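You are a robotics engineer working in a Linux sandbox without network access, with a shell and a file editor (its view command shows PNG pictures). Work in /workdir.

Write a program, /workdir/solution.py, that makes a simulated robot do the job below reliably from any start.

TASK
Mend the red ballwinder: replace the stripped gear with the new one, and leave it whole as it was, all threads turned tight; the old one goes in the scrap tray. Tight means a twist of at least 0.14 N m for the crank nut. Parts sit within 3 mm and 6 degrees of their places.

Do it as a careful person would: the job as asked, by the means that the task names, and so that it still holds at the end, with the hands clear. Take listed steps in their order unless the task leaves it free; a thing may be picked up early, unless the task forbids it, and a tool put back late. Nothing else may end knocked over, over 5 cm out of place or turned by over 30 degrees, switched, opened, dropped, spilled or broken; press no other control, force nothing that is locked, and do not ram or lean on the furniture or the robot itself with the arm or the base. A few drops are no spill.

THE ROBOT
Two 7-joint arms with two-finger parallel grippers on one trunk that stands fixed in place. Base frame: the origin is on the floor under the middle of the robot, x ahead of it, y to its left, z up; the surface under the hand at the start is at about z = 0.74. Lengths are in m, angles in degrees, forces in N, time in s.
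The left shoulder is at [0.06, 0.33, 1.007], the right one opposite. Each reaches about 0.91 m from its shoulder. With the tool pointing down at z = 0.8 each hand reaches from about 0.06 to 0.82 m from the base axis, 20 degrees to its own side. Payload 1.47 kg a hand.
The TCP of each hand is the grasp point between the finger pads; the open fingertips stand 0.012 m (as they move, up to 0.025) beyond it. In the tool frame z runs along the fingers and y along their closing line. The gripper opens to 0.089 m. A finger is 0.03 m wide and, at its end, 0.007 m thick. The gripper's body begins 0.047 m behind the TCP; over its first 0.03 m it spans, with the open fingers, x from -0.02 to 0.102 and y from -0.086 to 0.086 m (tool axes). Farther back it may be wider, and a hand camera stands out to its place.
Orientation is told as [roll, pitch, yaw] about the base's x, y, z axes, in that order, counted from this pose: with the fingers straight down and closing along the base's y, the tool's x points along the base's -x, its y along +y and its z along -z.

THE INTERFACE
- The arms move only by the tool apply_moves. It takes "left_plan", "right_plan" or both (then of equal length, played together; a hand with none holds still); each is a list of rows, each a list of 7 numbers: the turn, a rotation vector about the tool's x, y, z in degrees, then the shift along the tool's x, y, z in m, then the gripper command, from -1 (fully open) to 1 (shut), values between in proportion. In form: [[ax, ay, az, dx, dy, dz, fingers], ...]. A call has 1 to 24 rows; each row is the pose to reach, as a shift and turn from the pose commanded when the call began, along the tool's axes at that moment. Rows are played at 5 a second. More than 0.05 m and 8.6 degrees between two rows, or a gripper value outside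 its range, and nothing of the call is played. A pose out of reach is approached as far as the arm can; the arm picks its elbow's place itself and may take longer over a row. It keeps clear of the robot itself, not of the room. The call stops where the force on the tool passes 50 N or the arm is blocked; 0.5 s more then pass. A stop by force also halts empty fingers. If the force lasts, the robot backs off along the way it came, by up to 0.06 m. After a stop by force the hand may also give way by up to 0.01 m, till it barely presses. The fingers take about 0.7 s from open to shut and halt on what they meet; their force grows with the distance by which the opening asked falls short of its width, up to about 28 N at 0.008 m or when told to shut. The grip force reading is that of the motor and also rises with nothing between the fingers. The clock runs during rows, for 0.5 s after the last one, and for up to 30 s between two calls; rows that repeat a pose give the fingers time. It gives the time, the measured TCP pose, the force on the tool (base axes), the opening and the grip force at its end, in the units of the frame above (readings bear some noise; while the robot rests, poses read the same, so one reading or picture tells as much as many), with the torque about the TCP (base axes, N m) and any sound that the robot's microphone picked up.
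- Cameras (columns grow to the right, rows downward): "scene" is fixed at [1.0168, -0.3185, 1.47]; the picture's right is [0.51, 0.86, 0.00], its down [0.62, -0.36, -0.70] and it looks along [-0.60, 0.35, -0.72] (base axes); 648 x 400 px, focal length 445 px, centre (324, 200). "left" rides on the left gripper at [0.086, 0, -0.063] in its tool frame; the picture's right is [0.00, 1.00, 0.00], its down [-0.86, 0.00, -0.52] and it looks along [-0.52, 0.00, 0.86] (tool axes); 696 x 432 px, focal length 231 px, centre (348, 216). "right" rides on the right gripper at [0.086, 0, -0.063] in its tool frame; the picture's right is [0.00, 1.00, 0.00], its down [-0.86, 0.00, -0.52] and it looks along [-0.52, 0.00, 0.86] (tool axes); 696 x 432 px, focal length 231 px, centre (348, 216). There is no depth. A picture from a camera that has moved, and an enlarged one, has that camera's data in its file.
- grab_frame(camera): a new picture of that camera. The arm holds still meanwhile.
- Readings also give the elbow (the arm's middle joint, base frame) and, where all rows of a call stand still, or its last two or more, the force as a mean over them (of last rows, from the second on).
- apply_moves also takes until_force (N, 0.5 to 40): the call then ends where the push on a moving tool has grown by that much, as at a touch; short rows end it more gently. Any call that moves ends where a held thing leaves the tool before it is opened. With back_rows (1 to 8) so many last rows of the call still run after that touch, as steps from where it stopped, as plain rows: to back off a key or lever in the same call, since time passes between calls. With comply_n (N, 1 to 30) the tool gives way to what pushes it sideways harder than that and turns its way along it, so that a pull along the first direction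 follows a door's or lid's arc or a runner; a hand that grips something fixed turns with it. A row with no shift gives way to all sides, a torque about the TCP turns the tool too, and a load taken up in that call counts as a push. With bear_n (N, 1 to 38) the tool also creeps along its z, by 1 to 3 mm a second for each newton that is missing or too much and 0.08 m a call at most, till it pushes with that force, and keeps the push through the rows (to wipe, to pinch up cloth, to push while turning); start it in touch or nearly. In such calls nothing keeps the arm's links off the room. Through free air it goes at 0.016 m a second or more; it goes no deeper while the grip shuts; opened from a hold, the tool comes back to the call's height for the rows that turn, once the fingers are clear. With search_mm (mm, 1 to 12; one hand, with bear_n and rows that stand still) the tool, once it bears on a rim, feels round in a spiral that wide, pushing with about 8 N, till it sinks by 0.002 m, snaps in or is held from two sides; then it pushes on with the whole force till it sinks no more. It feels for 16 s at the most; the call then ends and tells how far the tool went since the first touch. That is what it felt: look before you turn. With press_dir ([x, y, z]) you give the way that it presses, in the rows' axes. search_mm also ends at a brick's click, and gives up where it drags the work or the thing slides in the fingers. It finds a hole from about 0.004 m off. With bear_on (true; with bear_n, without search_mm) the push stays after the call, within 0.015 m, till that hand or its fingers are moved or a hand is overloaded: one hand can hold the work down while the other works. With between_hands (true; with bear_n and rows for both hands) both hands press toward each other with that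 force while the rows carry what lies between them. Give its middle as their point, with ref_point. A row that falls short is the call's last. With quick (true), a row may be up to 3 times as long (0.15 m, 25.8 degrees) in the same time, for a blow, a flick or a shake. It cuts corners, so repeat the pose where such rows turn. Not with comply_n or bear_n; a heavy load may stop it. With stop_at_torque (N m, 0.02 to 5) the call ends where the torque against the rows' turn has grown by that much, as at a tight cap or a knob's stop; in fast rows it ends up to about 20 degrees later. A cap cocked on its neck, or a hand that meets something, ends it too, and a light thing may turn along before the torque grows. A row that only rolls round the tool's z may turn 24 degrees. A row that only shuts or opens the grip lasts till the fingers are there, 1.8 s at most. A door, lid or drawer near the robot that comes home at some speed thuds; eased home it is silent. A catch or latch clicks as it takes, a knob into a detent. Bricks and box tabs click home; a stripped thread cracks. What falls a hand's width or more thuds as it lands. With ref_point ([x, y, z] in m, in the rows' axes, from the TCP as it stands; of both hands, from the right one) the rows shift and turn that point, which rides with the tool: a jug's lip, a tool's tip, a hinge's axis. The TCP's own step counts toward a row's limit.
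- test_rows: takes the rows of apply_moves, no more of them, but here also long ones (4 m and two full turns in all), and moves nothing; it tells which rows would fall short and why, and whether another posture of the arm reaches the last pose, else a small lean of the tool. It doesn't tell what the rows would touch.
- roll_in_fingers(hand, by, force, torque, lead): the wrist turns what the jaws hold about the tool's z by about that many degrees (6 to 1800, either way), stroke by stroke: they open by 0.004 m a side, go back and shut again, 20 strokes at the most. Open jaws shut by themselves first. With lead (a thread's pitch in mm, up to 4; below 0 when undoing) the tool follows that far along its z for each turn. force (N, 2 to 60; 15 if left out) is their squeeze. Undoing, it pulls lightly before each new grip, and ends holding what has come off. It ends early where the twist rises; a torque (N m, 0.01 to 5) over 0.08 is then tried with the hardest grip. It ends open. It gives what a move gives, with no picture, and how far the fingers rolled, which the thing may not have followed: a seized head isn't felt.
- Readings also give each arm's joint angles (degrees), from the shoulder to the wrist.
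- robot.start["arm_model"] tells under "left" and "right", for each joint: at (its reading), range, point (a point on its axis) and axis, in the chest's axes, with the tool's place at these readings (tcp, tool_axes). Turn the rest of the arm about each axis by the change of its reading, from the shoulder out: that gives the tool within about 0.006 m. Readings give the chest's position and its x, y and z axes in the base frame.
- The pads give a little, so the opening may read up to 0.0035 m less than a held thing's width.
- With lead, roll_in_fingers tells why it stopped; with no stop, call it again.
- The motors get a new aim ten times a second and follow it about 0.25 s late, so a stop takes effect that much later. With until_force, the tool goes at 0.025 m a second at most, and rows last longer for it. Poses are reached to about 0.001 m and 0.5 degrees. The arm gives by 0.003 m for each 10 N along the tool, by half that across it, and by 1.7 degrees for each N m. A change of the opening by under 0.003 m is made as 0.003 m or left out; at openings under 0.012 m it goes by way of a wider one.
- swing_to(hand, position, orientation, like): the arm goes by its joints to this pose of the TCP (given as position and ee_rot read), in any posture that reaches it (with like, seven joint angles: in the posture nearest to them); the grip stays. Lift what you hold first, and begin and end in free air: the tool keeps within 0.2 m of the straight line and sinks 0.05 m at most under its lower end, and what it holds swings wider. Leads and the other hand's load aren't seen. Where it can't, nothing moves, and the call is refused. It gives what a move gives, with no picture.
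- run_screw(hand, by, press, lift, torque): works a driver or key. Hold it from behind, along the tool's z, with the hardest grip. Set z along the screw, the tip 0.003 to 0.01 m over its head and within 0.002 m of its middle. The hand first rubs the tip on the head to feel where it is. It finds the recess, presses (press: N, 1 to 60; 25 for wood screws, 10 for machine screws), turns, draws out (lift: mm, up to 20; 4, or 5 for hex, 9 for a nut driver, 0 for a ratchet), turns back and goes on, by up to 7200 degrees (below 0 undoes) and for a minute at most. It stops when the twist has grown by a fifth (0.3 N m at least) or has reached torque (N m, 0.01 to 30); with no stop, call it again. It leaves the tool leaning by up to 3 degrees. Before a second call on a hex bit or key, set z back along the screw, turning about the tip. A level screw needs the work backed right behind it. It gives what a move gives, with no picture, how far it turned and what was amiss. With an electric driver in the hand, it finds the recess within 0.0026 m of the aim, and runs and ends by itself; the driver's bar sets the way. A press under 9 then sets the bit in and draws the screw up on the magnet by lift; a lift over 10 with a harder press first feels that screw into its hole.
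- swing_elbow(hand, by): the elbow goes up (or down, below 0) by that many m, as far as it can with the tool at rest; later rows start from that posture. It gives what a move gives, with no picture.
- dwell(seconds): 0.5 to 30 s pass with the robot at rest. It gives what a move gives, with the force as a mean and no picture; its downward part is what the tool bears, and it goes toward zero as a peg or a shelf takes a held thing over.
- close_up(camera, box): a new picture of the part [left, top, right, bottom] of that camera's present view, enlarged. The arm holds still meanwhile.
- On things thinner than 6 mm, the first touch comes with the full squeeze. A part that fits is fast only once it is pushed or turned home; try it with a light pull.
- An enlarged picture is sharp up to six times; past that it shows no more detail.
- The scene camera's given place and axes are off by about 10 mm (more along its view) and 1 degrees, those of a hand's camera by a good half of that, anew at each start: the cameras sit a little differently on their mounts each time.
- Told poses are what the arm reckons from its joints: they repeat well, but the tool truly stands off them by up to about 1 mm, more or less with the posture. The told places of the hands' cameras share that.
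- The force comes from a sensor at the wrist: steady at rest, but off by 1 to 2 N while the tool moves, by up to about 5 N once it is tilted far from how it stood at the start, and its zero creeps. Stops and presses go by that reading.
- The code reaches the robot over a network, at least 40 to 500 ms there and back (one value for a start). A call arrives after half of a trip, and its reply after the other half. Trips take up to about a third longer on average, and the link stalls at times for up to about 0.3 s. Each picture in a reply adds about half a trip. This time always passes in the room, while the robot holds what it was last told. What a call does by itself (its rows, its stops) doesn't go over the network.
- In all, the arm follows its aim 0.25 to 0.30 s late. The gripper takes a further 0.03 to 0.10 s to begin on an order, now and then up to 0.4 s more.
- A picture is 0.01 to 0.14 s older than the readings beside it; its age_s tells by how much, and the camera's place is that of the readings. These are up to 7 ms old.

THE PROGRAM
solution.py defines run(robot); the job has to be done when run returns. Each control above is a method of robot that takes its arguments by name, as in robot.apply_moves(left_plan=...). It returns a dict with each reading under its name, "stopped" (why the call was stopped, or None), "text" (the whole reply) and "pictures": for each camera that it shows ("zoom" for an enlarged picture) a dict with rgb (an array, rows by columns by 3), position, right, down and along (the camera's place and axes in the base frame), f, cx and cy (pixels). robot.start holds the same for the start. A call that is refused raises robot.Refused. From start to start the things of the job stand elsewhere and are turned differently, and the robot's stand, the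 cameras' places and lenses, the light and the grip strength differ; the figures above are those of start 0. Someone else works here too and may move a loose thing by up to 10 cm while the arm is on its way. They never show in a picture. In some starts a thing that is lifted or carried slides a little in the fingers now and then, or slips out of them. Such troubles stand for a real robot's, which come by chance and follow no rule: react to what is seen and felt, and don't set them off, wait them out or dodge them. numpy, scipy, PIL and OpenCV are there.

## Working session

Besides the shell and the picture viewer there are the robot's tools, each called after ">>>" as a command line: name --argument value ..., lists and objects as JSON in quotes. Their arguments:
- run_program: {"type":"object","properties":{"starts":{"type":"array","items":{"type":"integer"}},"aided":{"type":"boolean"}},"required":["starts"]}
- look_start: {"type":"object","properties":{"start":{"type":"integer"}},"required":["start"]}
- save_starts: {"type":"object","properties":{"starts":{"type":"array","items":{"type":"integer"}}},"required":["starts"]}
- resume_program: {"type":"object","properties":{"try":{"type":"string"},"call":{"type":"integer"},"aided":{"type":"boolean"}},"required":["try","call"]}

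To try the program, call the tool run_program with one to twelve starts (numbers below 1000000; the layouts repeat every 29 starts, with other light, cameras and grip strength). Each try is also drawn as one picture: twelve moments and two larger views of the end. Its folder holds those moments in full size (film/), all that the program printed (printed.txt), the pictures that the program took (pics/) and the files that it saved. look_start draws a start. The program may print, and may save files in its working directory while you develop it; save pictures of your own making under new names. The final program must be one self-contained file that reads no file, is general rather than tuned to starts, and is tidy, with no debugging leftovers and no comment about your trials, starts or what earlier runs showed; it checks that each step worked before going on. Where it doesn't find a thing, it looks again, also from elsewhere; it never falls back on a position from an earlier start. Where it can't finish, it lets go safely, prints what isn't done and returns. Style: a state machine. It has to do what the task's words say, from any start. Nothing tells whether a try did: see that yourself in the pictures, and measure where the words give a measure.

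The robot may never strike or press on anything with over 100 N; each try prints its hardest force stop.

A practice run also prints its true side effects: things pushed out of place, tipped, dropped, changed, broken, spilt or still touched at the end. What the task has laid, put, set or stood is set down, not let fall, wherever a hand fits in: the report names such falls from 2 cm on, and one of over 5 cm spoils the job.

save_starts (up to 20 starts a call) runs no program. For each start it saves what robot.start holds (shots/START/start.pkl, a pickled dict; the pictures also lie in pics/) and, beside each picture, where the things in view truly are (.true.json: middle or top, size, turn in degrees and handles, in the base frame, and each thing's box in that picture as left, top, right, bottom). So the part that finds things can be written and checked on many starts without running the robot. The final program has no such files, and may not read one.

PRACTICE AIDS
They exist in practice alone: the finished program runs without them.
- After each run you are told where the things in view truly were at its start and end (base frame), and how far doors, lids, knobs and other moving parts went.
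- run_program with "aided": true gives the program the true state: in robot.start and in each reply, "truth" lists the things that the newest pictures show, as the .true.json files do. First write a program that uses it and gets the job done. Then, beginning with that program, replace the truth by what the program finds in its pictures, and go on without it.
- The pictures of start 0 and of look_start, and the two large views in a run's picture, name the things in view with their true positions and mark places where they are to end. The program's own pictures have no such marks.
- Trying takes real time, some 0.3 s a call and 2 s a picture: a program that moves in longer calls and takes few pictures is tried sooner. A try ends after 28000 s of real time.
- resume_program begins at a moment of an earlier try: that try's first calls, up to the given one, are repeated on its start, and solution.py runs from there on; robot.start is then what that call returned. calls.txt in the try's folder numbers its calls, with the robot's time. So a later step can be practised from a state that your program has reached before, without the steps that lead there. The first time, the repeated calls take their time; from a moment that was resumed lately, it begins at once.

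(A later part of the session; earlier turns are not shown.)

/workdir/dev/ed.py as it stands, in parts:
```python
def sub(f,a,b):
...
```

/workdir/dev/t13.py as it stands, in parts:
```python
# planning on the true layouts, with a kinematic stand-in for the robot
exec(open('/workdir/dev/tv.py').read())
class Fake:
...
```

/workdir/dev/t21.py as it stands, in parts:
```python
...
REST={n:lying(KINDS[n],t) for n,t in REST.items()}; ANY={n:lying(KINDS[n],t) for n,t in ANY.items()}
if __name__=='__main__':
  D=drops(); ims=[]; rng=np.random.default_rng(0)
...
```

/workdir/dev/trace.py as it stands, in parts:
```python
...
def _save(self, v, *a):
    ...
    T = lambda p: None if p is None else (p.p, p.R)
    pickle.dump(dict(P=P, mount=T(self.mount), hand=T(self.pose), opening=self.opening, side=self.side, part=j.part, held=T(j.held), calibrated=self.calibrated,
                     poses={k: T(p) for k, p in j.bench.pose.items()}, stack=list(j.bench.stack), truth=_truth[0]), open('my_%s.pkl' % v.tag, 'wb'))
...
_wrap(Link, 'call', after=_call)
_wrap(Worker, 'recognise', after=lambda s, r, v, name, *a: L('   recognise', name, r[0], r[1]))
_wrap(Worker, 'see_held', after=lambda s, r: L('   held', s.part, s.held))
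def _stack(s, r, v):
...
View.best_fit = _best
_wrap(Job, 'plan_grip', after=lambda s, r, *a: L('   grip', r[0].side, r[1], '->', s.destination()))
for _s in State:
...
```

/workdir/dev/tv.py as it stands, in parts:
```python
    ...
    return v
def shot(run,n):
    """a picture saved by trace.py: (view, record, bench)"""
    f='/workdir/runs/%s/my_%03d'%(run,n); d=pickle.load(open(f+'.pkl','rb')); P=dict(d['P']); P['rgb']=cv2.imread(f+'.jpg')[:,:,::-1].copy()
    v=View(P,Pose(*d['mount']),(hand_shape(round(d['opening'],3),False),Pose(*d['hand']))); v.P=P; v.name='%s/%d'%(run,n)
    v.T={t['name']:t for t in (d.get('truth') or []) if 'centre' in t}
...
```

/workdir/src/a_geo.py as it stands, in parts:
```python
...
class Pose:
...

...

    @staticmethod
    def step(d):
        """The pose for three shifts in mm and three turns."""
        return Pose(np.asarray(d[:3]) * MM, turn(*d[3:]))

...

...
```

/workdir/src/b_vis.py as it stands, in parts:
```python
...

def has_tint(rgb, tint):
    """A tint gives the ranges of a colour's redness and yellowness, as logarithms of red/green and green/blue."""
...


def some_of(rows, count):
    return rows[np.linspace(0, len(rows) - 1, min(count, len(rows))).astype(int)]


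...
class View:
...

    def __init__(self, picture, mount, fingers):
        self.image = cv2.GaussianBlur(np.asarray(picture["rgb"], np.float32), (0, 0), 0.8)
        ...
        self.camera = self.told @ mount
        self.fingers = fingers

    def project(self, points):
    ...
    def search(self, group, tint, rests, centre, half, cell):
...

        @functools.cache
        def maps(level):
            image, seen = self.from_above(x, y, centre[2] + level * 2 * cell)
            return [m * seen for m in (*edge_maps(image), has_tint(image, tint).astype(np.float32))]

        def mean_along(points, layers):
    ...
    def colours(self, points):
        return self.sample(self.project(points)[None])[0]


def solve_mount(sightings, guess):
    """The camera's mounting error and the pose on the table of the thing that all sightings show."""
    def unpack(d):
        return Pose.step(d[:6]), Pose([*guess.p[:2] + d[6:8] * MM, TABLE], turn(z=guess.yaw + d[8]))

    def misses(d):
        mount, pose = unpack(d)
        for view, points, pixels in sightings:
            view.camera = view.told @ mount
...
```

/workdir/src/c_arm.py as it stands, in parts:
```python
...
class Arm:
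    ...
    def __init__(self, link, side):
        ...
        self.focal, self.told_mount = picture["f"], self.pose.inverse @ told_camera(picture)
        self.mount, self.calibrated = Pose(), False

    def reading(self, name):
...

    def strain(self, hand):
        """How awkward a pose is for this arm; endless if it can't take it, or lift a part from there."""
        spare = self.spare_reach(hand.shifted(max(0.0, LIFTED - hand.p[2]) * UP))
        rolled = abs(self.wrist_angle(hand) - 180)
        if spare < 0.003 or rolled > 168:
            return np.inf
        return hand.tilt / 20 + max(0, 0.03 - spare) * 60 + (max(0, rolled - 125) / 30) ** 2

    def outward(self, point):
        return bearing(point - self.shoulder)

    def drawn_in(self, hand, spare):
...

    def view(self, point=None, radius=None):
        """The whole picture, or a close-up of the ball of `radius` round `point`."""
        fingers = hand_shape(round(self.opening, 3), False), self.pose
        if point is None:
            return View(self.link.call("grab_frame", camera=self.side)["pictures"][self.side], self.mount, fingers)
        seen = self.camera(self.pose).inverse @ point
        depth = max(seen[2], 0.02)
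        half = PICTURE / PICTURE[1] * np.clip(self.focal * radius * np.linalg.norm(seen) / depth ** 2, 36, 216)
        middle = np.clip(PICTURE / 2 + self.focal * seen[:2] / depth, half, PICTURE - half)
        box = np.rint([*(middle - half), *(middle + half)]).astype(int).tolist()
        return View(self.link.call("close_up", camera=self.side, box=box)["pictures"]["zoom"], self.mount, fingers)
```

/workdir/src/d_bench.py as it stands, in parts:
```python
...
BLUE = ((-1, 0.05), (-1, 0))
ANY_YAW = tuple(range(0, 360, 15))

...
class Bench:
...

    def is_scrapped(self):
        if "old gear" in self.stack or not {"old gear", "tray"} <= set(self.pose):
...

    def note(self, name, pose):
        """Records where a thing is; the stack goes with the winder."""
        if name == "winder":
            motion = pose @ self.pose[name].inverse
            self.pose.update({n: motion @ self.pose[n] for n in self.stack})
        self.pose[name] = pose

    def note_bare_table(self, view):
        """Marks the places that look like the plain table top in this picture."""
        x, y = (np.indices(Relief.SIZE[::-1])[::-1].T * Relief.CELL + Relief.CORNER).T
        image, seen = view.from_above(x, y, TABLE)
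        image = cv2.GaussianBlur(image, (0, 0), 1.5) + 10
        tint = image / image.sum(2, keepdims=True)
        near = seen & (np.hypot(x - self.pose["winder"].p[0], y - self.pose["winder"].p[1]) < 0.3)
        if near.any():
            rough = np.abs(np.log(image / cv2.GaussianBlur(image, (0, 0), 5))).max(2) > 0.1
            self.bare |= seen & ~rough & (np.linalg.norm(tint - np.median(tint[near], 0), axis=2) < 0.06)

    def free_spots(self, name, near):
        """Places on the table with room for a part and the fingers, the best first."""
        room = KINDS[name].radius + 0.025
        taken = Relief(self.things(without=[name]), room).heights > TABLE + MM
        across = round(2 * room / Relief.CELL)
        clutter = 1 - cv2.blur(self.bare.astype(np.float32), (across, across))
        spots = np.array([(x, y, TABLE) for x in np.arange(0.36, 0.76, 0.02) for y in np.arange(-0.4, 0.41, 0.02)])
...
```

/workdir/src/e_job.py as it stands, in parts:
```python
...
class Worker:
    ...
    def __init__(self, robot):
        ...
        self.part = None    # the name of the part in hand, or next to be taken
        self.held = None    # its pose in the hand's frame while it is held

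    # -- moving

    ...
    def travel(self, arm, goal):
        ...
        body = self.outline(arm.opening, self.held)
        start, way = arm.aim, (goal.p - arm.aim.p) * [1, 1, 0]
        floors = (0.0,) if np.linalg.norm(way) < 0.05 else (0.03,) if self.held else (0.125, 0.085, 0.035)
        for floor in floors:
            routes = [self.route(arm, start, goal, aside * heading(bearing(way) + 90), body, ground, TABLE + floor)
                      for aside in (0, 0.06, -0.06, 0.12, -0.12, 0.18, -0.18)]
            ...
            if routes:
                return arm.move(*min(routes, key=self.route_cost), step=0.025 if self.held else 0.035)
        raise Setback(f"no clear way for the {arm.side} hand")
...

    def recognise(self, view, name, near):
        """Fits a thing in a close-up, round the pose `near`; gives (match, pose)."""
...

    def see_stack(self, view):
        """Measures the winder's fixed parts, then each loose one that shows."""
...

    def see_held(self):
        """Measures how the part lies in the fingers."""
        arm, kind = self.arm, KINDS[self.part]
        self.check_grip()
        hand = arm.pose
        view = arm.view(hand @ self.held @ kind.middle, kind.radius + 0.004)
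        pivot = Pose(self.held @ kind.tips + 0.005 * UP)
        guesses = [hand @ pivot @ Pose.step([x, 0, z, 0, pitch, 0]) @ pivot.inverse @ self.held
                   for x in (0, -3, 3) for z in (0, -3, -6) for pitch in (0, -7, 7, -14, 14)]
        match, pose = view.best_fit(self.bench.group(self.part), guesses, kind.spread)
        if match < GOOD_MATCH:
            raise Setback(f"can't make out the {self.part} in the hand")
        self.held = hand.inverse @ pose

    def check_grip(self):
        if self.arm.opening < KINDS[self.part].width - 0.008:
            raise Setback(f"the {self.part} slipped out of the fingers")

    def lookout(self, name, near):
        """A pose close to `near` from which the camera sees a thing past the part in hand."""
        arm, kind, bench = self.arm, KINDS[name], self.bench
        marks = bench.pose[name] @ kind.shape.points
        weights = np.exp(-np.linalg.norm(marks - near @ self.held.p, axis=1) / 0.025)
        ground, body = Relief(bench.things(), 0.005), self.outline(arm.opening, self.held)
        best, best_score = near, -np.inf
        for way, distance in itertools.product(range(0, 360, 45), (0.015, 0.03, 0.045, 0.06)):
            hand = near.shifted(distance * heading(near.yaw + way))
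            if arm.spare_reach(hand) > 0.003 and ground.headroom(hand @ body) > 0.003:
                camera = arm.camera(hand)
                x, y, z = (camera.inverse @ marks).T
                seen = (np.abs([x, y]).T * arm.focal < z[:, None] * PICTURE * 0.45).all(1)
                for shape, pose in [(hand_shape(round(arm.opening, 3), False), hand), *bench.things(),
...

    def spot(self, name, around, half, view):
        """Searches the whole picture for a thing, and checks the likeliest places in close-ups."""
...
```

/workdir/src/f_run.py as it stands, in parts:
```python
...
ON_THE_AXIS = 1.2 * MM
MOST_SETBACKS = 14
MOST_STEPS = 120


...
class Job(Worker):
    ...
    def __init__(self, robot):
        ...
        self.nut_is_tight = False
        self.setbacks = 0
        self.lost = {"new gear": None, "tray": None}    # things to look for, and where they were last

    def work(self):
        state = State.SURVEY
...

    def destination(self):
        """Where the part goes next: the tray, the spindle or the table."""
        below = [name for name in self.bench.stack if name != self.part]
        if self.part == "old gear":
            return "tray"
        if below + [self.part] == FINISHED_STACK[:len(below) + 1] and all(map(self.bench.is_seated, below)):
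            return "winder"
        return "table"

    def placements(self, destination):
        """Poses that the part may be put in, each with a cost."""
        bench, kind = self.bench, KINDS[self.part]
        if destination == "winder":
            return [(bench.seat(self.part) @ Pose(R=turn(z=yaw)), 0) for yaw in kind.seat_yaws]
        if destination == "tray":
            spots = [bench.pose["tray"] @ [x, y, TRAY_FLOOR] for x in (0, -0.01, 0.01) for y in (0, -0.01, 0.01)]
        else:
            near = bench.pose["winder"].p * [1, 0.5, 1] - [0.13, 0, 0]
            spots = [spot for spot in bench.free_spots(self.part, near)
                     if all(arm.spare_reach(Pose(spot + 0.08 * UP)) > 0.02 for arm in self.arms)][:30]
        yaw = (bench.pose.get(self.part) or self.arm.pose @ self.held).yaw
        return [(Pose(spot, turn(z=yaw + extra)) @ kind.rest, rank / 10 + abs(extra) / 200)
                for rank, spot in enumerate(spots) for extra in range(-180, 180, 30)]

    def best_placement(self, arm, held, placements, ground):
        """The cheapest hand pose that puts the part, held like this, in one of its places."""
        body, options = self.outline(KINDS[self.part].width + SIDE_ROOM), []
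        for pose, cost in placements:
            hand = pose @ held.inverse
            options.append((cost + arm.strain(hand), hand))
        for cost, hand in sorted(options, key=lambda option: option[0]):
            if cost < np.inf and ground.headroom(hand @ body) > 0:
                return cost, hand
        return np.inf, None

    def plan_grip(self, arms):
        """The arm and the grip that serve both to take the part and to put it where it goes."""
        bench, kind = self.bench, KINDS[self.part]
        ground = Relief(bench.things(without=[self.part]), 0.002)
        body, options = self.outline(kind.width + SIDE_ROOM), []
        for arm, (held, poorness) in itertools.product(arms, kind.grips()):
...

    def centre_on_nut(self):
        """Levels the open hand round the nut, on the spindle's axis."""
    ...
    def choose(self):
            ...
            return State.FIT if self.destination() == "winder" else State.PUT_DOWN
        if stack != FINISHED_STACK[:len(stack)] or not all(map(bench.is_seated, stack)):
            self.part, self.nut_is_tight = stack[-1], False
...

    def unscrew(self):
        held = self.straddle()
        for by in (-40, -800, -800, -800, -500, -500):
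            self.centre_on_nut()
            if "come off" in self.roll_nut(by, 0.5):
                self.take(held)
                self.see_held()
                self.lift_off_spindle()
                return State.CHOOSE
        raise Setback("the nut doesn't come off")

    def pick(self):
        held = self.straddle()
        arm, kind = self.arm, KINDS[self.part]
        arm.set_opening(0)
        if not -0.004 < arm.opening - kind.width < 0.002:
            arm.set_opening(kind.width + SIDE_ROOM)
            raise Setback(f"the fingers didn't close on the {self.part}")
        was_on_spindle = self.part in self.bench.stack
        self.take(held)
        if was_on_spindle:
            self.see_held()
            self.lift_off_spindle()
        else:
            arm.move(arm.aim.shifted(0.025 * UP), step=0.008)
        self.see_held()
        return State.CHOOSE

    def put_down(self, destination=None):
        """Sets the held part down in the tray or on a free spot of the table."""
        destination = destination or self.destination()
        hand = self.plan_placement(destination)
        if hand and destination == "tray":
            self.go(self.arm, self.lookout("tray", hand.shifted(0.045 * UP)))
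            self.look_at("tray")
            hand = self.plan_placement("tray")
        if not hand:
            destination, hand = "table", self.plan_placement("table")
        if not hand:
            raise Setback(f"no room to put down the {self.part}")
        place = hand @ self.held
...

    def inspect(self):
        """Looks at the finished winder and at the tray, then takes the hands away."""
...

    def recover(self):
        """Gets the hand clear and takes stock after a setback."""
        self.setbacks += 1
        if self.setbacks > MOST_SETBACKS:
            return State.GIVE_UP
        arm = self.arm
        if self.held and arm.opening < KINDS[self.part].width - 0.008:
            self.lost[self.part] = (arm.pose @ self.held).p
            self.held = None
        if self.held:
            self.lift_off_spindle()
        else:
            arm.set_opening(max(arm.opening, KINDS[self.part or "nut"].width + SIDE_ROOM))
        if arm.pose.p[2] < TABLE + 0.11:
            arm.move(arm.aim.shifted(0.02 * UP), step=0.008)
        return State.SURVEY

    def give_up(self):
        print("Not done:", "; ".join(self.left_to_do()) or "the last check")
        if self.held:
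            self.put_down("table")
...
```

```bash
cd /workdir && python3 - <<'E'
exec(open('dev/ed.py').read())
between('b',"def has_tint","def some_of",'''def tint_of(rgb):
    """How warm and how pink colours are, whatever their brightness."""
    return np.log(rgb + 8.0) @ np.array([[1, 1], [0, -2], [-1, 1]], np.float32)


''')
sub('b',"def __init__(self, picture, mount, fingers):","def __init__(self, picture, mount, fingers, table_tint):")
sub('b',"        self.fingers = fingers\n","        self.fingers, self.table_tint = fingers, table_tint\n")
sub('b',"has_tint(image, tint).astype","self.has_tint(image, tint).astype")
sub('b','''        return self.sample(self.project(points)[None])[0]
''','''        return self.sample(self.project(points)[None])[0]

    def has_tint(self, rgb, ranges):
        difference = tint_of(rgb) - self.table_tint
        return ((difference > np.array(ranges)[:, 0]) & (difference < np.array(ranges)[:, 1])).all(-1)

    def behind(self, point, z):
        """The place at height z that the camera sees in line with this point."""
        ray = point - self.camera.p
        return point + ray * (z - point[2]) / ray[2]
''')
between('d',"RED = (","ANY_YAW =",'''# Ranges of warmth and pinkness, counted from those of the table top.
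RED = ((-0.1, 1), (0.15, 2))
YELLOW = ((-0.2, 3), (-2, -0.3))
BRONZE = ((0.1, 0.5), (-0.32, -0.07))
GREY = ((-0.62, -0.2), (-0.1, 0.15))
BLUE = ((-2, -0.4), (-0.1, 0.3))
''')
sub('c',"""        self.mount, self.calibrated = Pose(), False
""","""        self.table_tint = np.median(tint_of(np.asarray(picture["rgb"])[40:280, 150:550]), axis=(0, 1))
        self.mount, self.calibrated = Pose(), False
""")
between('c',"    def view(self",None,'''    def view(self, point=None, radius=None):
        """The whole picture, or a close-up of the ball of `radius` round `point`."""
        if point is None:
            picture = self.link.call("grab_frame", camera=self.side)["pictures"][self.side]
        else:
            seen = self.camera(self.pose).inverse @ point
            depth = max(seen[2], 0.02)
            half = PICTURE / PICTURE[1] * np.clip(self.focal * radius * np.linalg.norm(seen) / depth ** 2, 36, 216)
            middle = np.clip(PICTURE / 2 + self.focal * seen[:2] / depth, half, PICTURE - half)
            box = np.rint([*(middle - half), *(middle + half)]).astype(int).tolist()
            picture = self.link.call("close_up", camera=self.side, box=box)["pictures"]["zoom"]
        return View(picture, self.mount, (hand_shape(round(self.opening, 3), False), self.pose), self.table_tint)
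''')
between('c',"    def strain(self","    def outward",'''    def strain(self, hand):
        """How awkward a pose is for this arm; endless if it can't take it, or lift a part from there."""
        spare = self.spare_reach(hand.shifted(max(0.0, LIFTED - hand.p[2]) * UP))
        sideways = abs(np.degrees(np.arcsin(hand.R[:, 2] @ heading(self.outward(hand.p) + 90))))
        rolled = abs(self.wrist_angle(hand) - 180) + 0.6 * sideways
        if spare < 0.003 or rolled > 168 or sideways > 47 or hand.tilt > 60:
            return np.inf
        return (hand.tilt / 20 + (sideways / 20) ** 2 + max(0, 0.03 - spare) * 60 + max(0, spare - 0.3) * 15
                + (max(0, rolled - 125) / 30) ** 2)

''')
# ---- bench
sub('d',"""    def is_scrapped(self):""","""    def is_on_spindle(self, name):
        part = self.pose["winder"].inverse @ self.pose[name]
        return np.hypot(*part.p[:2]) < 0.008 and part.p[2] < SPINDLE_TOP and part.tilt < 25

    def is_astray(self, name):
        \"\"\"Whether a part lies overturned, leaning or on top of something.\"\"\"
        if name in self.stack or name not in self.pose or name == "old gear" and self.is_scrapped():
            return False
        pose = self.pose[name]
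        return pose.p[2] > TABLE + 0.014 or pose.R[2] @ KINDS[name].stable[0][2] < 0.99

    def is_scrapped(self):""")
between('d',"    def note(self","    def note_bare_table",'''    def note(self, name, pose):
        """Records where a thing is; the stack goes with the winder."""
        if name == "winder":
            motion = pose @ self.pose[name].inverse
            self.pose.update({n: motion @ self.pose[n] for n in self.stack})
        self.pose[name] = pose
        if name in PARTS and name not in self.stack and self.is_on_spindle(name):
            self.stack.append(name)

    def forget(self, name):
        del self.pose[name]
        if name in self.stack:
            self.stack.remove(name)

    def has_room(self, name, pose):
        """Whether a thing could lie like this: on something, and inside nothing else."""
        shape, others = KINDS[name].shape, self.things(without=[name])
        if any(other.contains(place.inverse @ (pose @ shape.core)).mean() > 0.1 for other, place in others):
            return False
        points = pose @ shape.surface
        lowest = points[:, 2].min() - TABLE
        return abs(lowest) < 0.006 or lowest > 0 and Relief(others, 0.004).headroom(points) < 0.006

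''')
# ---- worker
sub('e',"""        self.held = None    # its pose in the hand's frame while it is held
""","""        self.held = None    # its pose in the hand's frame while it is held
        self.width = 0.0    # how wide it is where the fingers take it
""")
sub('e',"(0.03,) if self.held","(0.025,) if self.held")
sub('e',"step=0.025 if self.held else 0.035)","step=0.016 if self.held else 0.035)")
sub('e',"routes = [self.route(arm, start, goal, aside * heading(bearing(way) + 90), body, ground, TABLE + floor)","routes = [self.route(arm, goal, aside * heading(bearing(way) + 90), body, ground, TABLE + floor)")
sub('e',"start, way = arm.aim, (goal.p - arm.aim.p) * [1, 1, 0]","way = (goal.p - arm.aim.p) * [1, 1, 0]")
sub('e',"""    @staticmethod
    def route(arm, start, goal, aside, body, ground, floor):
        line = [start, *arm.between(start, goal, 0.022 if not aside.any() else 0.012)]
""","""    def route(self, arm, goal, aside, body, ground, floor):
        \"\"\"A way that bulges to one side, rises once and sinks once; None if it leaves the arm's reach.\"\"\"
        start = arm.aim
        line = [start, *arm.between(start, goal, 0.012 if aside.any() or self.held else 0.022)]
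""")
between('e',"    def recognise(self","    def see_stack",'''    def credit(self, view, name, pose):
        """How believable it is, 0 to 1, that a thing lies like this: by its place and its colour."""
        if name == "winder":
            possible = not self.arm.calibrated or abs(pose.p[2] - TABLE) < 0.004
        else:
            possible = self.bench.has_room(name, pose)
        return possible * min(1.0, 0.6 + colour_share(view, name, pose, self.in_the_way([name])))

    def recognise(self, view, name, near, thorough=False):
        """Fits a thing in a close-up, round the pose `near`; gives (match, pose)."""
        kind, group = KINDS[name], self.bench.group(name)
        others = self.in_the_way(self.bench.members(name))

        def best_of(guesses, slack):
            fits = [view.fit(group, guess, kind.spread, others, slack) for guess in guesses]
            return max(((m * self.credit(view, name, p) if m > 0.4 else 0, p) for m, p in fits), key=lambda f: f[0])

        match, pose = best_of([near], 2.5)
        floor = TABLE if self.arm.calibrated else near.p[2]
        for rests, fineness, keep in ((kind.rests, 32, 3), (kind.leanings, 18, 16))[:1 + thorough]:
            if match < SURE_MATCH and rests:
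                guesses = [pose]
                for ledge in LEDGES if name in PARTS else LEDGES[:1]:
                    centre = view.behind(near @ kind.middle, floor + ledge + kind.middle[2]) - kind.middle[2] * UP
                    found = view.search(group, kind.tint, rests, centre, 0.025, kind.radius / fineness)
                    guesses += distinct(found, keep, 0.006, 12)
                match, pose = best_of([pose, best_of(guesses, 3.5)[1]], 1.5)
        if kind.lookalikes:
            match, pose = best_of([pose @ Pose(R=turn(z=yaw)) for yaw in (0, *kind.lookalikes)], 1.5)
        lowest = (pose @ kind.shape.surface)[:, 2].min() - TABLE
        if name in PARTS and abs(lowest) < 0.003:
            pose = Pose(view.behind(pose.p, pose.p[2] - lowest), pose.R)
        return match, pose

    def see(self, name):
        """Measures a thing from where the hand is; gives the name of what isn't where it was, if any."""
        name = "winder" if name in self.bench.stack else name
        kind, pose = KINDS[name], self.bench.pose[name]
        view = self.arm.view(pose @ kind.middle, kind.radius + 0.008)
        match, pose = self.recognise(view, name, pose)
        if match < GOOD_MATCH:
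            return name
        self.bench.note(name, pose)
        return self.bench.stack[-1] if name == "winder" and not self.see_stack(view) else None

''')
between('e',"    def see_held(self","    def lookout",'''    def see_held(self):
        """Measures how the part lies in the fingers; False if it can't be made out."""
        arm, kind = self.arm, KINDS[self.part]
        self.check_grip()
        hand, group = arm.pose, self.bench.group(self.part)
        view = arm.view(hand @ self.held @ kind.middle, kind.radius + 0.004)
        pads = Pose((0.005 - fingertip(self.width)) * UP)

        def slid(xs, zs, pitches, yaws):
            return [hand @ pads @ Pose.step([x, 0, z, 0, pitch, 0]) @ pads.inverse @ self.held @ Pose(R=turn(z=yaw))
                    for x, z, pitch, yaw in itertools.product(xs, zs, pitches, yaws if kind.lookalikes else [0])]

        match, pose = view.best_fit(group, slid((0, -3, 3), (0, -3), (0, -7, 7), (0, -5, 5)), kind.spread)
        if match < SURE_MATCH:
            guesses = slid((0, -4, 4), (0, -3, -6, -9), (0, -8, 8, -16, 16, -25, 25), (0, -5, 5))
            match, pose = view.best_fit(group, [pose, *guesses], kind.spread)
        if kind.lookalikes:
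            twins = [pose @ Pose(R=turn(z=yaw)) for yaw in (0, *kind.lookalikes)]
            match, pose = view.best_fit(group, twins, kind.spread, slack=1.5)
        if match > GOOD_MATCH:
            self.held = hand.inverse @ pose
        return match > GOOD_MATCH

    def still_holds(self):
        return -0.004 < self.arm.opening - self.width < 0.003

    def check_grip(self):
        if not self.still_holds():
            raise Setback(f"the {self.part} slipped out of the fingers")

''')
between('e',"    def spot(self","    @staticmethod\n    def survey_pose",'''    def likely_poses(self, name, around, half, view):
        """Where a wide picture suggests that a thing may be, the likeliest first."""
        bench, kind, group = self.bench, KINDS[name], self.bench.group(name)
        centre, cell = np.array([*around[:2], TABLE]), kind.radius / 22
        guesses = distinct(view.search(group, kind.tint, kind.rests, centre, half, cell), 8, 0.02)
        middle = bench.pose["winder"] @ [0.03, 0, 0]
        if name in PARTS and np.linalg.norm(middle - centre) < half:
            for ledge in LEDGES[1:]:
                guesses += distinct(view.search(group, kind.tint, kind.rests, middle + ledge * UP, 0.1, cell), 3, 0.02)
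            guesses += [bench.seat(name).shifted(height * UP) for height in (0, 0.007, 0.016)]
        fits = [view.fit(group, guess, kind.spread, slack=4) for guess in guesses]
        rated = [(match + 0.4 * colour_share(view, name, pose) + 0.2 * (self.credit(view, name, pose) > 0), pose)
                 for match, pose in fits]
        return distinct([pose for rating, pose in sorted(rated, key=lambda r: -r[0]) if rating > 0.6], 4, 0.02)

    def spot(self, name, around, half, view, thorough=False):
        """Searches a wide picture for a thing, and checks the likeliest places in close-ups."""
        kind, close_ups, best = KINDS[name], {}, (GOOD_MATCH, None)
        places = self.likely_poses(name, around, half, view)
        for leaning, place in itertools.product((False, True)[:1 + thorough], places):
            if place not in close_ups:
                close_ups[place] = self.arm.view(place @ kind.middle, kind.radius + 0.02)
            close_up = close_ups[place]
            match, pose = self.recognise(close_up, name, place, leaning)
            if (match > best[0] and colour_share(close_up, name, pose, self.in_the_way([name])) > 0.2
                    and (name not in ("tray", "board") or self.tray_or_board(close_up, pose) == name)):
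                best = match, pose
            if best[1] and (best[0] > SURE_MATCH or name not in PARTS):
                break
        if best[1]:
            self.bench.note(name, best[1])
        return best[1] is not None

    def find(self, name, near=None, arms=None):
        """Looks for a thing round `near`, then over the whole table from several places."""
        arms = [self.arm] if self.held else arms or self.arms
        lookouts = []
        if near is not None:
            near = np.array([*near[:2], TABLE])
            arm = min(arms, key=lambda a: np.linalg.norm(near - a.shoulder) - 0.2 * (a in self.arms_out))
            angles = sorted((60, 180, 300), key=lambda angle: abs(angle - arm.wrist_angle(arm.pose)))
            hands = [arm.aim] * bool(self.held) + [arm.viewpoint(near, 0.22, angle) for angle in angles]
            lookouts += [(arm, hand, near, 0.22) for hand in hands]
        for place, arm in itertools.product(SURVEY_PLACES, arms):
            hand = self.survey_pose(arm, place)
            lookouts.append((arm, hand, hand.p + [0.1, 0, 0], 0.3))
        for arm, hand, around, half in lookouts:
            self.go(arm, hand)
            if not self.held and arm.opening < 0.08:
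                arm.set_opening(FULL_OPENING)
            if self.spot(name, around, half, arm.view(), thorough=near is not None and name in PARTS):
                return
        raise Setback(f"can't find the {name}")

''')
E
python3 - <<'E'
import re
s=open('/workdir/dev/tv.py').read()
s=s.replace("v=View(P,Pose(*d['mount']),(hand_shape(round(d['opening'],3),False),Pose(*d['hand'])))","v=View(P,Pose(*d['mount']),(hand_shape(round(d['opening'],3),False),Pose(*d['hand'])),d['tint'] if 'tint' in d else ref(run,d['side']))")
s=s.replace("def shot(run,n):",'''@functools.cache
def ref(run,side):
    for f in sorted(glob.glob('/workdir/runs/%s/my_*.pkl'%run)):
        if pickle.load(open(f,'rb'))['side']==side: return np.median(tint_of(cv2.imread(f[:-3]+'jpg')[30:260,150:550,::-1]),axis=(0,1))
def shot(run,n):''')
open('/workdir/dev/tv.py','w').write(s)
s=open('/workdir/dev/trace.py').read()
s=s.replace("calibrated=self.calibrated,","calibrated=self.calibrated, tint=self.table_tint, width=j.width,")
s=s.replace("L('   held', s.part, s.held)","L('   held', r, s.part, s.held)")
s=s.replace("after=lambda s, r, v, name, *a: L('   recognise', name, r[0], r[1])","after=lambda s, r, v, name, *a: L('   recognise', getattr(v, 'tag', ''), name, a[1:], float(r[0]), r[1])")
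open('/workdir/dev/trace.py','w').write(s)
E
cat dev/t13.py; cat > /tmp/a.py <<'E'
exec(open('/workdir/dev/tv.py').read())
o=[]
for f in sorted(glob.glob('/workdir/shots/*/start.pkl')):
    s=pickle.load(open(f,'rb'))
    for side in ('left','right'):
        im=np.asarray(s['pictures'][side]['rgb']); t=tint_of(im[40:280,150:550]); m=np.median(t,axis=(0,1)); o.append([*m,(np.abs(t-m)<.1).all(-1).mean()])
o=np.array(o); print(len(o),o.min(0),o.max(0))
E
python3 /tmp/a.py
```

```text
# planning on the true layouts, with a kinematic stand-in for the robot
exec(open('/workdir/dev/tv.py').read())
class Fake:
    class Refused(Exception): pass
    def __init__(s,st): s.start=st
def truth(s):
    T={}
    for f in glob.glob(f'/workdir/shots/{s}/pics/*.true.json'):
        for t in json.load(open(f))['things']:
            if 'centre' in t: T[t['name']]=t
    return T
for s in range(29):
    T=truth(s); j=Job(Fake(pickle.load(open(f'/workdir/shots/{s}/start.pkl','rb')))); b=j.bench; b.bare[:]=True
    if 'ballwinder base' not in T: continue
    w=T['ballwinder base']; yaw=w['yaw']; b.note('winder',Pose(np.array([*w['centre'][:2],TABLE])-0.045*heading(yaw),turn(z=yaw)))
    if 'new gear' in T: g=T['new gear']; b.pose['new gear']=Pose([*g['centre'][:2],0.748],turn(*(g['tilt']*heading(s*77)))@turn(z=g['yaw']))
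    else: b.pose['new gear']=Pose([0.65,-0.25*np.sign(T['scrap tray']['centre'][1]),0.748])
    if 'scrap tray' in T: b.pose['tray']=Pose([*T['scrap tray']['centre'][:2],TABLE],turn(z=T['scrap tray']['yaw']))
    else: b.pose['tray']=Pose([0.7,-0.15*np.sign(b.pose['new gear'].p[1]),TABLE])
    out=[]; t=time.time(); j.nut_is_tight=True; j.arms_out=[j.arms[1]]
    for i in range(14):
        j.nut_is_tight=True; st=j.choose()
        if st is State.INSPECT: break
        try: arm,held=j.plan_grip(j.arms)
        except Setback as e: out.append(str(e)); break
        hand=b.pose[j.part]@held.inverse; j.arm=arm; j.arms_out=[arm]; j.take(held)
        arm.link.readings=dict(arm.link.readings); arm.link.readings[arm.side+'_position']=hand.p; arm.link.readings[arm.side+'_ee_rot']=Rotation.from_matrix(hand.R).as_euler('xyz',True)
        d=j.destination(); h=j.plan_placement(d)
        if not h: d='table'; h=j.plan_placement(d)
        j.book(h@held,d=='winder')
        arm.link.readings[arm.side+'_position']=h.p; arm.link.readings[arm.side+'_ee_rot']=Rotation.from_matrix(h.R).as_euler('xyz',True)
        out.append('%s%s>%s p%.0f w%.0f/%.0f'%(arm.side[0].upper(),j.part[:3],d[:2],held.tilt,arm.wrist_angle(hand),arm.wrist_angle(h))+(' (%.2f,%.2f)'%tuple(h.p[:2]) if d=='table' else ''))
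    print(s,'%.0fs'%(time.time()-t),' | '.join(out))
58 [ 0.3598 -0.1206  0.4519] [0.6597 0.0172 0.8844]
```

```bash
cd /workdir && python3 - <<'E'
exec(open('dev/ed.py').read())
sub('f',"""MOST_SETBACKS = 14
MOST_STEPS = 120
""","""MOST_SETBACKS = 20
MOST_STEPS = 250
""")
sub('f',"""        self.setbacks = 0
""","""        self.setbacks = 0
        self.target = None      # the hand pose that the present step aims for
        self.shunned = []       # those at which a step went wrong
""")
between('f',"    def destination(self)","    def centre_on_nut",'''    def destination(self):
        """Where the part goes next: the tray, the spindle or the table."""
        bench = self.bench
        below = [name for name in bench.stack if name != self.part]
        if self.part == "old gear":
            return "tray"
        if below + [self.part] == FINISHED_STACK[:len(below) + 1] and all(map(bench.is_seated, below)):
            return "winder"
        return "table"

    def spots(self, destination):
        bench = self.bench
        if destination == "tray":
            return [bench.pose["tray"] @ [x, y, TRAY_FLOOR] for x in (0, -0.01, 0.01) for y in (0, -0.01, 0.01)]
        near = bench.pose["winder"].p * [1, 0.5, 1] - [0.13, 0, 0]
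        spots = [spot for spot in bench.free_spots(self.part, near)
                 if all(arm.spare_reach(Pose(spot + 0.08 * UP)) > 0.02 for arm in self.arms)]
        return spots[:20] + spots[20:100:4]

    def setting(self, held):
        """The hand's lean that comes closest to turning the part upright, and the tilt that it leaves."""
        up = held.R @ KINDS[self.part].stable[0][2]
        pitch = np.clip(bearing([up[2], -up[0]]), -28, 55)
        roll = np.clip(np.degrees(np.arcsin(np.clip(up[1], -1, 1))), -20, 20)
        R = turn(x=roll) @ turn(y=pitch)
        return R, np.degrees(np.arccos(np.clip(R[2] @ up, -1, 1)))

    def placements(self, destination, held, width, yaw):
        """Hand poses that put the part, held like this, where it goes; each with a cost."""
        kind = KINDS[self.part]
        if destination == "winder":
            crooked = held.tilt > 3 or np.hypot(*held.p[:2]) > ON_THE_AXIS if self.part == "nut" else held.tilt > 25
            if crooked or width != kind.width:
                return []
            return [(self.bench.seat(self.part) @ Pose(R=turn(z=a)) @ held.inverse, 0) for a in kind.seat_yaws]
        R, tilt = self.setting(held)
        if destination == "tray" and tilt > 15:
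            return []
        hand = Pose(-R @ (held @ kind.middle) * [1, 1, 0] - (self.outline(width, held) @ R[2]).min() * UP, R)
        return [(Pose(spot, turn(z=yaw + extra)) @ hand, rank / 10)
                for rank, spot in enumerate(self.spots(destination)) for extra in range(0, 360, 20)]

    def awkwardness(self, arm, hand, start):
        """The cost of a hand pose: its strain, the roll from `start`, and earlier setbacks there."""
        roll = abs(arm.wrist_angle(hand) - arm.wrist_angle(start)) if start else 200
        failures = sum(np.linalg.norm(hand.p - bad.p) < 0.012 and hand.gap(bad)[1] < 20 for bad in self.shunned)
        return arm.strain(hand) + roll / 200 + 3 * failures

    def best_placement(self, arm, start, held, width, destination, ground):
        body = self.outline(width + SIDE_ROOM)
        options = [(cost + self.awkwardness(arm, hand, start), hand)
                   for hand, cost in self.placements(destination, held, width, start.yaw)]
        for cost, hand in sorted(options, key=lambda option: option[0]):
            if cost < np.inf and ground.headroom(hand @ body) > -0.5 * MM:
                return cost, hand
        return np.inf, None

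    def plan_placement(self, destination):
        arm, ground = self.arm, Relief(self.bench.things(), 0.002)
        self.target = self.best_placement(arm, arm.pose, self.held, self.width, destination, ground)[1]
        return self.target

    def open_grips(self, grips, ground):
        """Those of the grips that a hand can get to, the cheapest first: (cost, arm, hand, held, width)."""
        kind, options = KINDS[self.part], []
        for (held, width, poorness), arm in itertools.product(grips, self.arms):
            hand = self.bench.pose[self.part] @ held.inverse
            cost = poorness + self.awkwardness(arm, hand, arm.pose if arm in self.arms_out else None)
            lined_up = np.linalg.norm(hand @ (HOVER * UP) - arm.aim.p) < 0.01 and hand.gap(arm.aim)[1] < 14
            options.append((cost - 0.5 * lined_up, arm, hand, held, width))
        for cost, arm, hand, held, width in sorted(options, key=lambda option: option[0]):
            body = self.outline(width + SIDE_ROOM)
            if (cost < np.inf and kind.fits_between_fingers(held, width)
                    and (hand @ self.outline(width))[:, 2].min() > TABLE
                    and all(ground.headroom(hand @ (body + back * UP)) > 0 for back in (0, 0.015, 0.03, HOVER))):
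                yield cost, arm, hand, held, width

    def plan_grip(self):
        """Picks the arm and the grip that serve to take the part and to put it where it goes, or else to right it."""
        kind, ground = KINDS[self.part], Relief(self.bench.things(without=[self.part]), 0.002)
        destination, best = self.destination(), (np.inf,)
        for cost, arm, hand, held, width in self.open_grips(kind.grips(), ground):
            if cost < best[0]:
                rest = 0 if destination == "table" else self.best_placement(arm, hand, held, width, destination, ground)[0]
                best = min(best, (cost + min(rest, 20), arm, hand, held, width), key=lambda option: option[0])
        if best[0] > 2.5 and self.shunned or best[0] == np.inf:
            grips = [(held, width, poorness + max(0, self.setting(held)[1] - 10) / 7)
                     for held, width, poorness in kind.rough_grips(self.bench.pose[self.part])]
            cost, *rough = next(self.open_grips(grips, ground), (np.inf,))
            best = min(best, (cost + 2 + 20 * (destination != "table"), *rough), key=lambda option: option[0])
        if best[0] == np.inf:
            raise Setback(f"no way to grip the {self.part}")
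        _, arm, self.target, held, self.width = best
        return arm, self.target, held

    # -- shared steps

    def look_at(self, name):
        """Measures a thing from where the hand is, and reports it lost if it isn't there."""
        missing = self.see(name)
        if missing:
            self.lost[missing] = self.bench.pose[missing].p
            if missing != "winder":
                self.bench.forget(missing)
            raise Setback(f"the {missing} isn't where it was")

    def straddle(self):
        """Brings open fingers down on both sides of the part; gives the planned grip."""
        arm, hand, held = self.plan_grip()
        for _ in range(4):
            planned = hand
            self.go(arm, arm.drawn_in(planned @ Pose(HOVER * UP), 0.004))
            arm.set_opening(self.width + SIDE_ROOM)
            self.look_at(self.part)
            arm, hand, held = self.plan_grip()
            shift, angle = hand.gap(planned)
            if arm is self.arm and shift < 0.012 and angle < 20 and abs(arm.opening - self.width - SIDE_ROOM) < 0.004:
                break
        else:
            raise Setback(f"the {self.part} is somewhere else at each look")
        arm.move(hand @ Pose(0.03 * UP))
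        if arm.feel(hand, 5, 0.003) and arm.pose.gap(hand)[0] > 0.002:
            raise Setback(f"the fingers met something on the way to the {self.part}")
        arm.settle(hand)
        return held

    def take(self, held):
        """Books the part as being in the hand, and draws it straight up until it is clear of everything."""
        arm, bench = self.arm, self.bench
        on_spindle, self.held = self.part in bench.stack, held
        bench.forget(self.part)
        if on_spindle:
            self.see_held()
        self.lift_clear()

    def lift_clear(self):
        arm, winder = self.arm, self.bench.pose["winder"]
        goals = [arm.pose @ self.held]
        on_spindle = np.linalg.norm((goals[0].p - winder.p)[:2]) < 0.008 and goals[0].tilt < 25
        if self.part == "crank" and on_spindle:
            goals.append(Pose([*winder.p[:2], goals[0].p[2] + 0.004], turn(z=goals[0].yaw)))
        headroom = Relief(self.bench.things(), 0.01).headroom(goals[-1] @ KINDS[self.part].shape.surface)
        goals.append(goals[-1].shifted(max(0.008 - headroom, 0 if on_spindle else 0.022) * UP))
        for goal in goals[1:]:
            touched = arm.feel(goal @ self.held.inverse, 10, 0.004)
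            self.check_grip()
            if touched:
                raise Setback(f"the {self.part} is caught on something")

    def release(self):
        """Opens the fingers, backs off and books the part as lying where they left it."""
        pose = self.arm.pose @ self.held
        self.arm.set_opening(self.width + SIDE_ROOM)
        self.held = None
        self.bench.note(self.part, pose)
        self.back_off()
        self.shunned.clear()

    def back_off(self):
        arm = self.arm
        arm.move(arm.aim @ Pose(0.025 * UP), arm.drawn_in(arm.aim @ Pose(HOVER * UP), 0.004), step=0.0125)

    def lower(self, hand, near, beyond=0.003):
        """Lowers the held part, slowly for the last stretch; gives how far above `hand` it stopped."""
        arm = self.arm
        if not arm.feel(hand.shifted(near * UP), 4, 0.003):
            arm.feel(hand.shifted(-beyond * UP), 3, 0.001)
        self.check_grip()
        return arm.pose.p[2] - hand.p[2]

''')
sub('f',"""        if stack != FINISHED_STACK[:len(stack)] or""","""        for self.part in filter(bench.is_astray, PARTS):
            return State.PICK
        if stack != FINISHED_STACK[:len(stack)] or""")
between('f',"    def unscrew(self)","    def inspect(self)",'''    def unscrew(self):
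        held = self.straddle()
        turns = self.nut_height() < THREAD_LENGTH - 0.0015
        for by in (-40, -800, -800, -800, -500, -400) if turns else (-300, -500):
            self.centre_on_nut()
            if "come off" in self.roll_nut(by, 0.5):
                break
        else:
            self.centre_on_nut()
            if self.nut_height() < THREAD_LENGTH - 0.002:
                raise Setback("the nut doesn't come off")
            self.arm.set_opening(0)
        self.take(held)
        return State.CHOOSE

    def pick(self):
        held = self.straddle()
        self.arm.set_opening(0)
        if not self.still_holds():
            raise Setback(f"the fingers didn't close on the {self.part}")
        self.take(held)
        self.see_held()
        return State.CHOOSE

    def put_down(self, destination=None):
        """Sets the held part down in the tray or on a free spot of the table, as upright as the hand can."""
        destination = destination or self.destination()
        hand = self.plan_placement(destination)
        if hand and destination == "tray":
            self.go(self.arm, self.lookout("tray", hand.shifted(0.035 * UP)))
            self.look_at("tray")
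        for _ in range(2):
            hand = self.plan_placement(destination) or self.plan_placement("table")
            if not hand:
                raise Setback(f"no room to put down the {self.part}")
            self.go(self.arm, hand.shifted(0.02 * UP))
            before = self.held
            if not self.see_held() or (np.array(before.gap(self.held)) < (0.002, 3)).all():
                break
        if self.lower(hand, 0.006, 0.008) > 0.006:
            self.bench.note_clutter(hand @ self.held @ KINDS[self.part].shape.surface)
        self.release()
        self.look_at(self.part)
        return State.CHOOSE

    def fit(self):
        """Lowers the held part onto the spindle."""
        arm, kind = self.arm, KINDS[self.part]
        clear = (SPINDLE_TOP + 0.007 - kind.seat) * UP
        hand = self.plan_placement("winder") if len(self.shunned) < 2 else None
        if hand:
            self.go(arm, self.lookout("winder", hand.shifted(clear)))
            self.look_at("winder")
            if self.destination() != "winder":
                return State.CHOOSE
            planned, hand = hand, self.plan_placement("winder")
            if hand and planned.gap(hand)[0] > 0.02:
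                return State.FIT
        if hand:
            self.go(arm, hand.shifted(clear))
            hand = self.plan_placement("winder") if self.see_held() else None
        if not hand:
            return self.put_down("table")
        self.go(arm, hand.shifted(clear))
        entry = hand.shifted((kind.entry + 0.002 - kind.seat) * UP)
        if self.part == "nut":
            hand = hand.shifted(THREAD_LENGTH * UP)
        if arm.feel(entry, 4, 0.003):
            raise Setback(f"the {self.part} met something over the spindle")
        arm.settle(entry)
        self.lower(hand, 0.003)
        for attempt in itertools.count():
            self.check_grip()
            if arm.pose.p[2] < hand.p[2] + 0.002:
                break
            if attempt == 3:
                self.see_held()
                if (arm.pose @ self.held).p[2] > TABLE + kind.seat + 0.002 + THREAD_LENGTH * (self.part == "nut"):
                    raise Setback(f"the {self.part} doesn't go down on the spindle")
                break
            arm.feel_round()
        if self.part != "nut":
            self.release()
            self.look_at("winder")
            return State.CHOOSE
        self.bench.note("nut", arm.pose @ self.held)
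        self.held = None
        self.roll_nut(360, TIGHT)
        return State.TIGHTEN

    def tighten(self):
        """Runs the nut down its thread until the twist rises with the nut on its seat."""
        for _ in range(8):
            self.centre_on_nut()
            by = np.clip(self.nut_height() / MM / PITCH * 360 + 100, 140, 860)
            if "twist" in self.roll_nut(float(by), TIGHT):
                self.look_at("winder")
                self.nut_is_tight = self.nut_height() < 0.0012
                break
        self.back_off()
        return State.CHOOSE if self.nut_is_tight else State.UNSCREW

''')
between('f',"    def recover(self)","    def give_up",'''    def recover(self):
        """Gets the hand clear and takes stock after a setback."""
        self.setbacks += 1
        if self.setbacks > MOST_SETBACKS:
            return State.GIVE_UP
        arm = self.arm
        if self.held and not self.still_holds():
            if arm.opening > 0.003:
                arm.feel(Pose([*arm.aim.p[:2], TABLE + 0.015], arm.aim.R), 3, 0.003)
            self.lost[self.part], self.held = arm.pose @ self.held @ KINDS[self.part].middle, None
        elif self.target and not self.lost:
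            self.shunned.append(self.target)
        self.target = None
        if self.held:
            self.lift_clear()
        elif arm.pose.p[2] < TABLE + 0.15:
            if arm.fingers == 1 and arm.opening > 0.003:
                arm.set_opening(arm.opening + SIDE_ROOM)
            clear = arm.aim @ Pose(0.02 * UP)
            arm.move(clear, arm.drawn_in(Pose([*clear.p[:2], TABLE + 0.17], clear.R), 0.004), step=0.012)
        return State.SURVEY

''')
sub('d',"""    def free_spots(self""","""    def note_clutter(self, points):
        (left, top), (right, bottom) = np.percentile(Relief.cells(points), (0, 100), axis=0).astype(int)
        self.bare[top:bottom, left:right] = False

    def free_spots(self""")
sub('c',"[40:280, 150:550]","[80:280, 150:550]")
s=open('/workdir/dev/trace.py').read()
s=s.replace("L('   grip', r[0].side, r[1], '->', s.destination())","L('   grip', r[0].side, r[1], 'held', r[2], 'w', s.width, '->', s.destination(), 'left %.0f' % s.setting(r[2])[1])")
open('/workdir/dev/trace.py','w').write(s)
E
cat > dev/t13.py <<'E'
# planning on the true layouts, with a kinematic stand-in for the robot
exec(open('/workdir/dev/tv.py').read())
class Fake:
    class Refused(Exception): pass
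    def __init__(s,st): s.start=st
def truth(s):
    T={}
    for f in glob.glob(f'/workdir/shots/{s}/pics/*.true.json'):
        for t in json.load(open(f))['things']:
            if 'centre' in t: T[t['name']]=t
    return T
def layout(s):
    T=truth(s); j=Job(Fake(pickle.load(open(f'/workdir/shots/{s}/start.pkl','rb')))); b=j.bench; b.bare[:]=True
    if 'ballwinder base' not in T: return None
    w=T['ballwinder base']; yaw=w['yaw']; b.note('winder',Pose(np.array([*w['centre'][:2],TABLE])-0.045*heading(yaw),turn(z=yaw)))
    if 'new gear' in T: g=T['new gear']; b.pose['new gear']=Pose([*g['centre'][:2],0.748],turn(*(g['tilt']*heading(s*77)))@turn(z=g['yaw']))
    else: b.pose['new gear']=Pose([0.65,-0.25*np.sign(T['scrap tray']['centre'][1]),0.748])
    if 'scrap tray' in T: b.pose['tray']=Pose([*T['scrap tray']['centre'][:2],TABLE],turn(z=T['scrap tray']['yaw']))
    else: b.pose['tray']=Pose([0.7,-0.15*np.sign(b.pose['new gear'].p[1]),TABLE])
    j.arms_out=[j.arms[1]]; return j
def put(j,arm,h):
    j.arm=arm; j.arms_out=[arm]; r=arm.link.readings=dict(arm.link.readings); r[arm.side+'_position']=h.p; r[arm.side+'_ee_rot']=Rotation.from_matrix(h.R).as_euler('xyz',True); arm.aim=h
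def step(j):
    b=j.bench; arm,hand,held=j.plan_grip(); put(j,arm,hand); j.held=held; b.forget(j.part)
    d=j.destination(); h=j.plan_placement(d)
    if not h: d='table'; h=j.plan_placement(d)
    if not h: raise Setback('no room')
    j.held=None; b.note(j.part,h@held); put(j,arm,h)
    return '%s%s>%s w%.0f t%.0f/%.0f r%.0f/%.0f'%(arm.side[0].upper(),j.part[:3],d[:2],j.width*1000,hand.tilt,h.tilt,arm.wrist_angle(hand),arm.wrist_angle(h))+(' (%.2f,%.2f) left %.0f'%(*h.p[:2],j.setting(held)[1]) if d=='table' and h.tilt>16 else '')
if __name__=='__main__':
  for s in range(29):
    j=layout(s); out=[]; t=time.time()
    if not j: continue
    for i in range(14):
        j.nut_is_tight=True
        if j.choose() is State.INSPECT: break
        try: out.append(step(j))
        except Setback as e: out.append(str(e)); break
    print(s,'%.0fs'%(time.time()-t),len(out),' '.join(o.split()[0] for o in out), 'gear tilt',truth(s).get('new gear',{}).get('tilt'))
E
python3 dev/t13.py
```

```text
0 1s 8 Rnut>ta Rcra>ta Lgua>ta Rold>tr Lnew>wi Lgua>wi Rcra>wi Rnut>wi gear tilt 0
1 3s 9 Lnew>ta Lnut>ta Lcra>ta Lgua>ta Rold>tr Lnew>wi Lgua>wi Lcra>wi Lnut>wi gear tilt 18
2 1s 8 Rnut>ta Rcra>ta Lgua>ta Rold>tr Lnew>wi Lgua>wi Rcra>wi Rnut>wi gear tilt 0
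3 2s 9 Rnew>ta Rnut>ta Rcra>ta Rgua>ta Lold>tr Lnew>wi Rgua>wi Rcra>wi Rnut>wi gear tilt 16
4 1s 8 Rnut>ta Rcra>ta Lgua>ta Rold>tr Lnew>wi Lgua>wi Rcra>wi Rnut>wi gear tilt 0
5 1s 8 Rnut>ta Lcra>ta Lgua>ta Rold>tr Lnew>wi Lgua>wi Lcra>wi Lnut>wi gear tilt 0
6 2s 8 Lnut>ta Lcra>ta Lgua>ta Rold>tr Lnew>wi Lgua>wi Lcra>wi Lnut>wi gear tilt 0
7 1s 8 Rnut>ta Rcra>ta Lgua>ta Rold>tr Lnew>wi Lgua>wi Lcra>wi Lnut>wi gear tilt 0
8 1s 9 Lnew>ta Rnut>ta Rcra>ta Rgua>ta Rold>tr Rnew>wi Rgua>wi Rcra>wi Rnut>wi gear tilt 22
9 1s 8 Rnut>ta Rcra>ta Lgua>ta Rold>tr Lnew>wi Lgua>wi Rcra>wi Rnut>wi gear tilt 0
10 1s 8 Rnut>ta Rcra>ta Lgua>ta Rold>tr Lnew>wi Lgua>wi Rcra>wi Rnut>wi gear tilt 0
11 2s 9 Lnew>ta Lnut>ta Lcra>ta Lgua>ta Rold>tr Rnew>wi Rgua>wi Rcra>wi Rnut>wi gear tilt 17
12 1s 9 Lnew>ta Lnut>ta Lcra>ta Lgua>ta Rold>tr Rnew>wi Rgua>wi Rcra>wi Rnut>wi gear tilt 15
13 2s 8 Lnut>ta Lcra>ta Lgua>ta Rold>tr Lnew>wi Lgua>wi Lcra>wi Lnut>wi gear tilt 0
14 2s 9 Lnew>ta Lnut>ta Rcra>ta Lgua>ta Rold>tr Rnew>wi Rgua>wi Rcra>wi Rnut>wi gear tilt 15
15 1s 8 Rnut>ta Rcra>ta Lgua>ta Rold>tr Lnew>wi Lgua>wi Rcra>wi Rnut>wi gear tilt 0
16 1s 8 Rnut>ta Rcra>ta Rgua>ta Rold>tr Lnew>wi Rgua>wi Rcra>wi Rnut>wi gear tilt 0
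17 1s 8 Lnut>ta Lcra>ta Lgua>ta Lold>tr Rnew>wi Lgua>wi Lcra>wi Lnut>wi gear tilt 0
18 1s 8 Rnut>ta Rcra>ta Lgua>ta Rold>tr Lnew>wi Lgua>wi Lcra>wi Lnut>wi gear tilt 0
19 1s 8 Rnut>ta Rcra>ta Rgua>ta Rold>tr Lnew>wi Rgua>wi Rcra>wi Rnut>wi gear tilt 0
20 2s 9 Lnew>ta Lnut>ta Lcra>ta Lgua>ta Rold>tr Rnew>wi Lgua>wi Rcra>wi Rnut>wi gear tilt 21
21 1s 8 Rnut>ta Rcra>ta Lgua>ta Rold>tr Lnew>wi Lgua>wi Rcra>wi Rnut>wi gear tilt 0
22 1s 8 Rnut>ta Rcra>ta Lgua>ta Rold>tr Lnew>wi Lgua>wi Rcra>wi Rnut>wi gear tilt 0
23 1s 8 Rnut>ta Rcra>ta Rgua>ta Rold>tr Lnew>wi Lgua>wi Rcra>wi Rnut>wi gear tilt 0
24 1s 8 Rnut>ta Rcra>ta Rgua>ta Rold>tr Lnew>wi Rgua>wi Rcra>wi Rnut>wi gear tilt 0
25 2s 9 Lnew>ta Lnut>ta Lcra>ta Lgua>ta Rold>tr Rnew>wi Rgua>wi Lcra>wi Lnut>wi gear tilt 19
26 1s 8 Rnut>ta Rcra>ta Rgua>ta Rold>tr Lnew>wi Rgua>wi Rcra>wi Rnut>wi gear tilt 0
27 1s 8 Rnut>ta Rcra>ta Lgua>ta Rold>tr Lnew>wi Lgua>wi Rcra>wi Rnut>wi gear tilt 0
28 1s 8 Rnut>ta Rcra>ta Rgua>ta Lold>tr Rnew>wi Rgua>wi Rcra>wi Rnut>wi gear tilt 0
```

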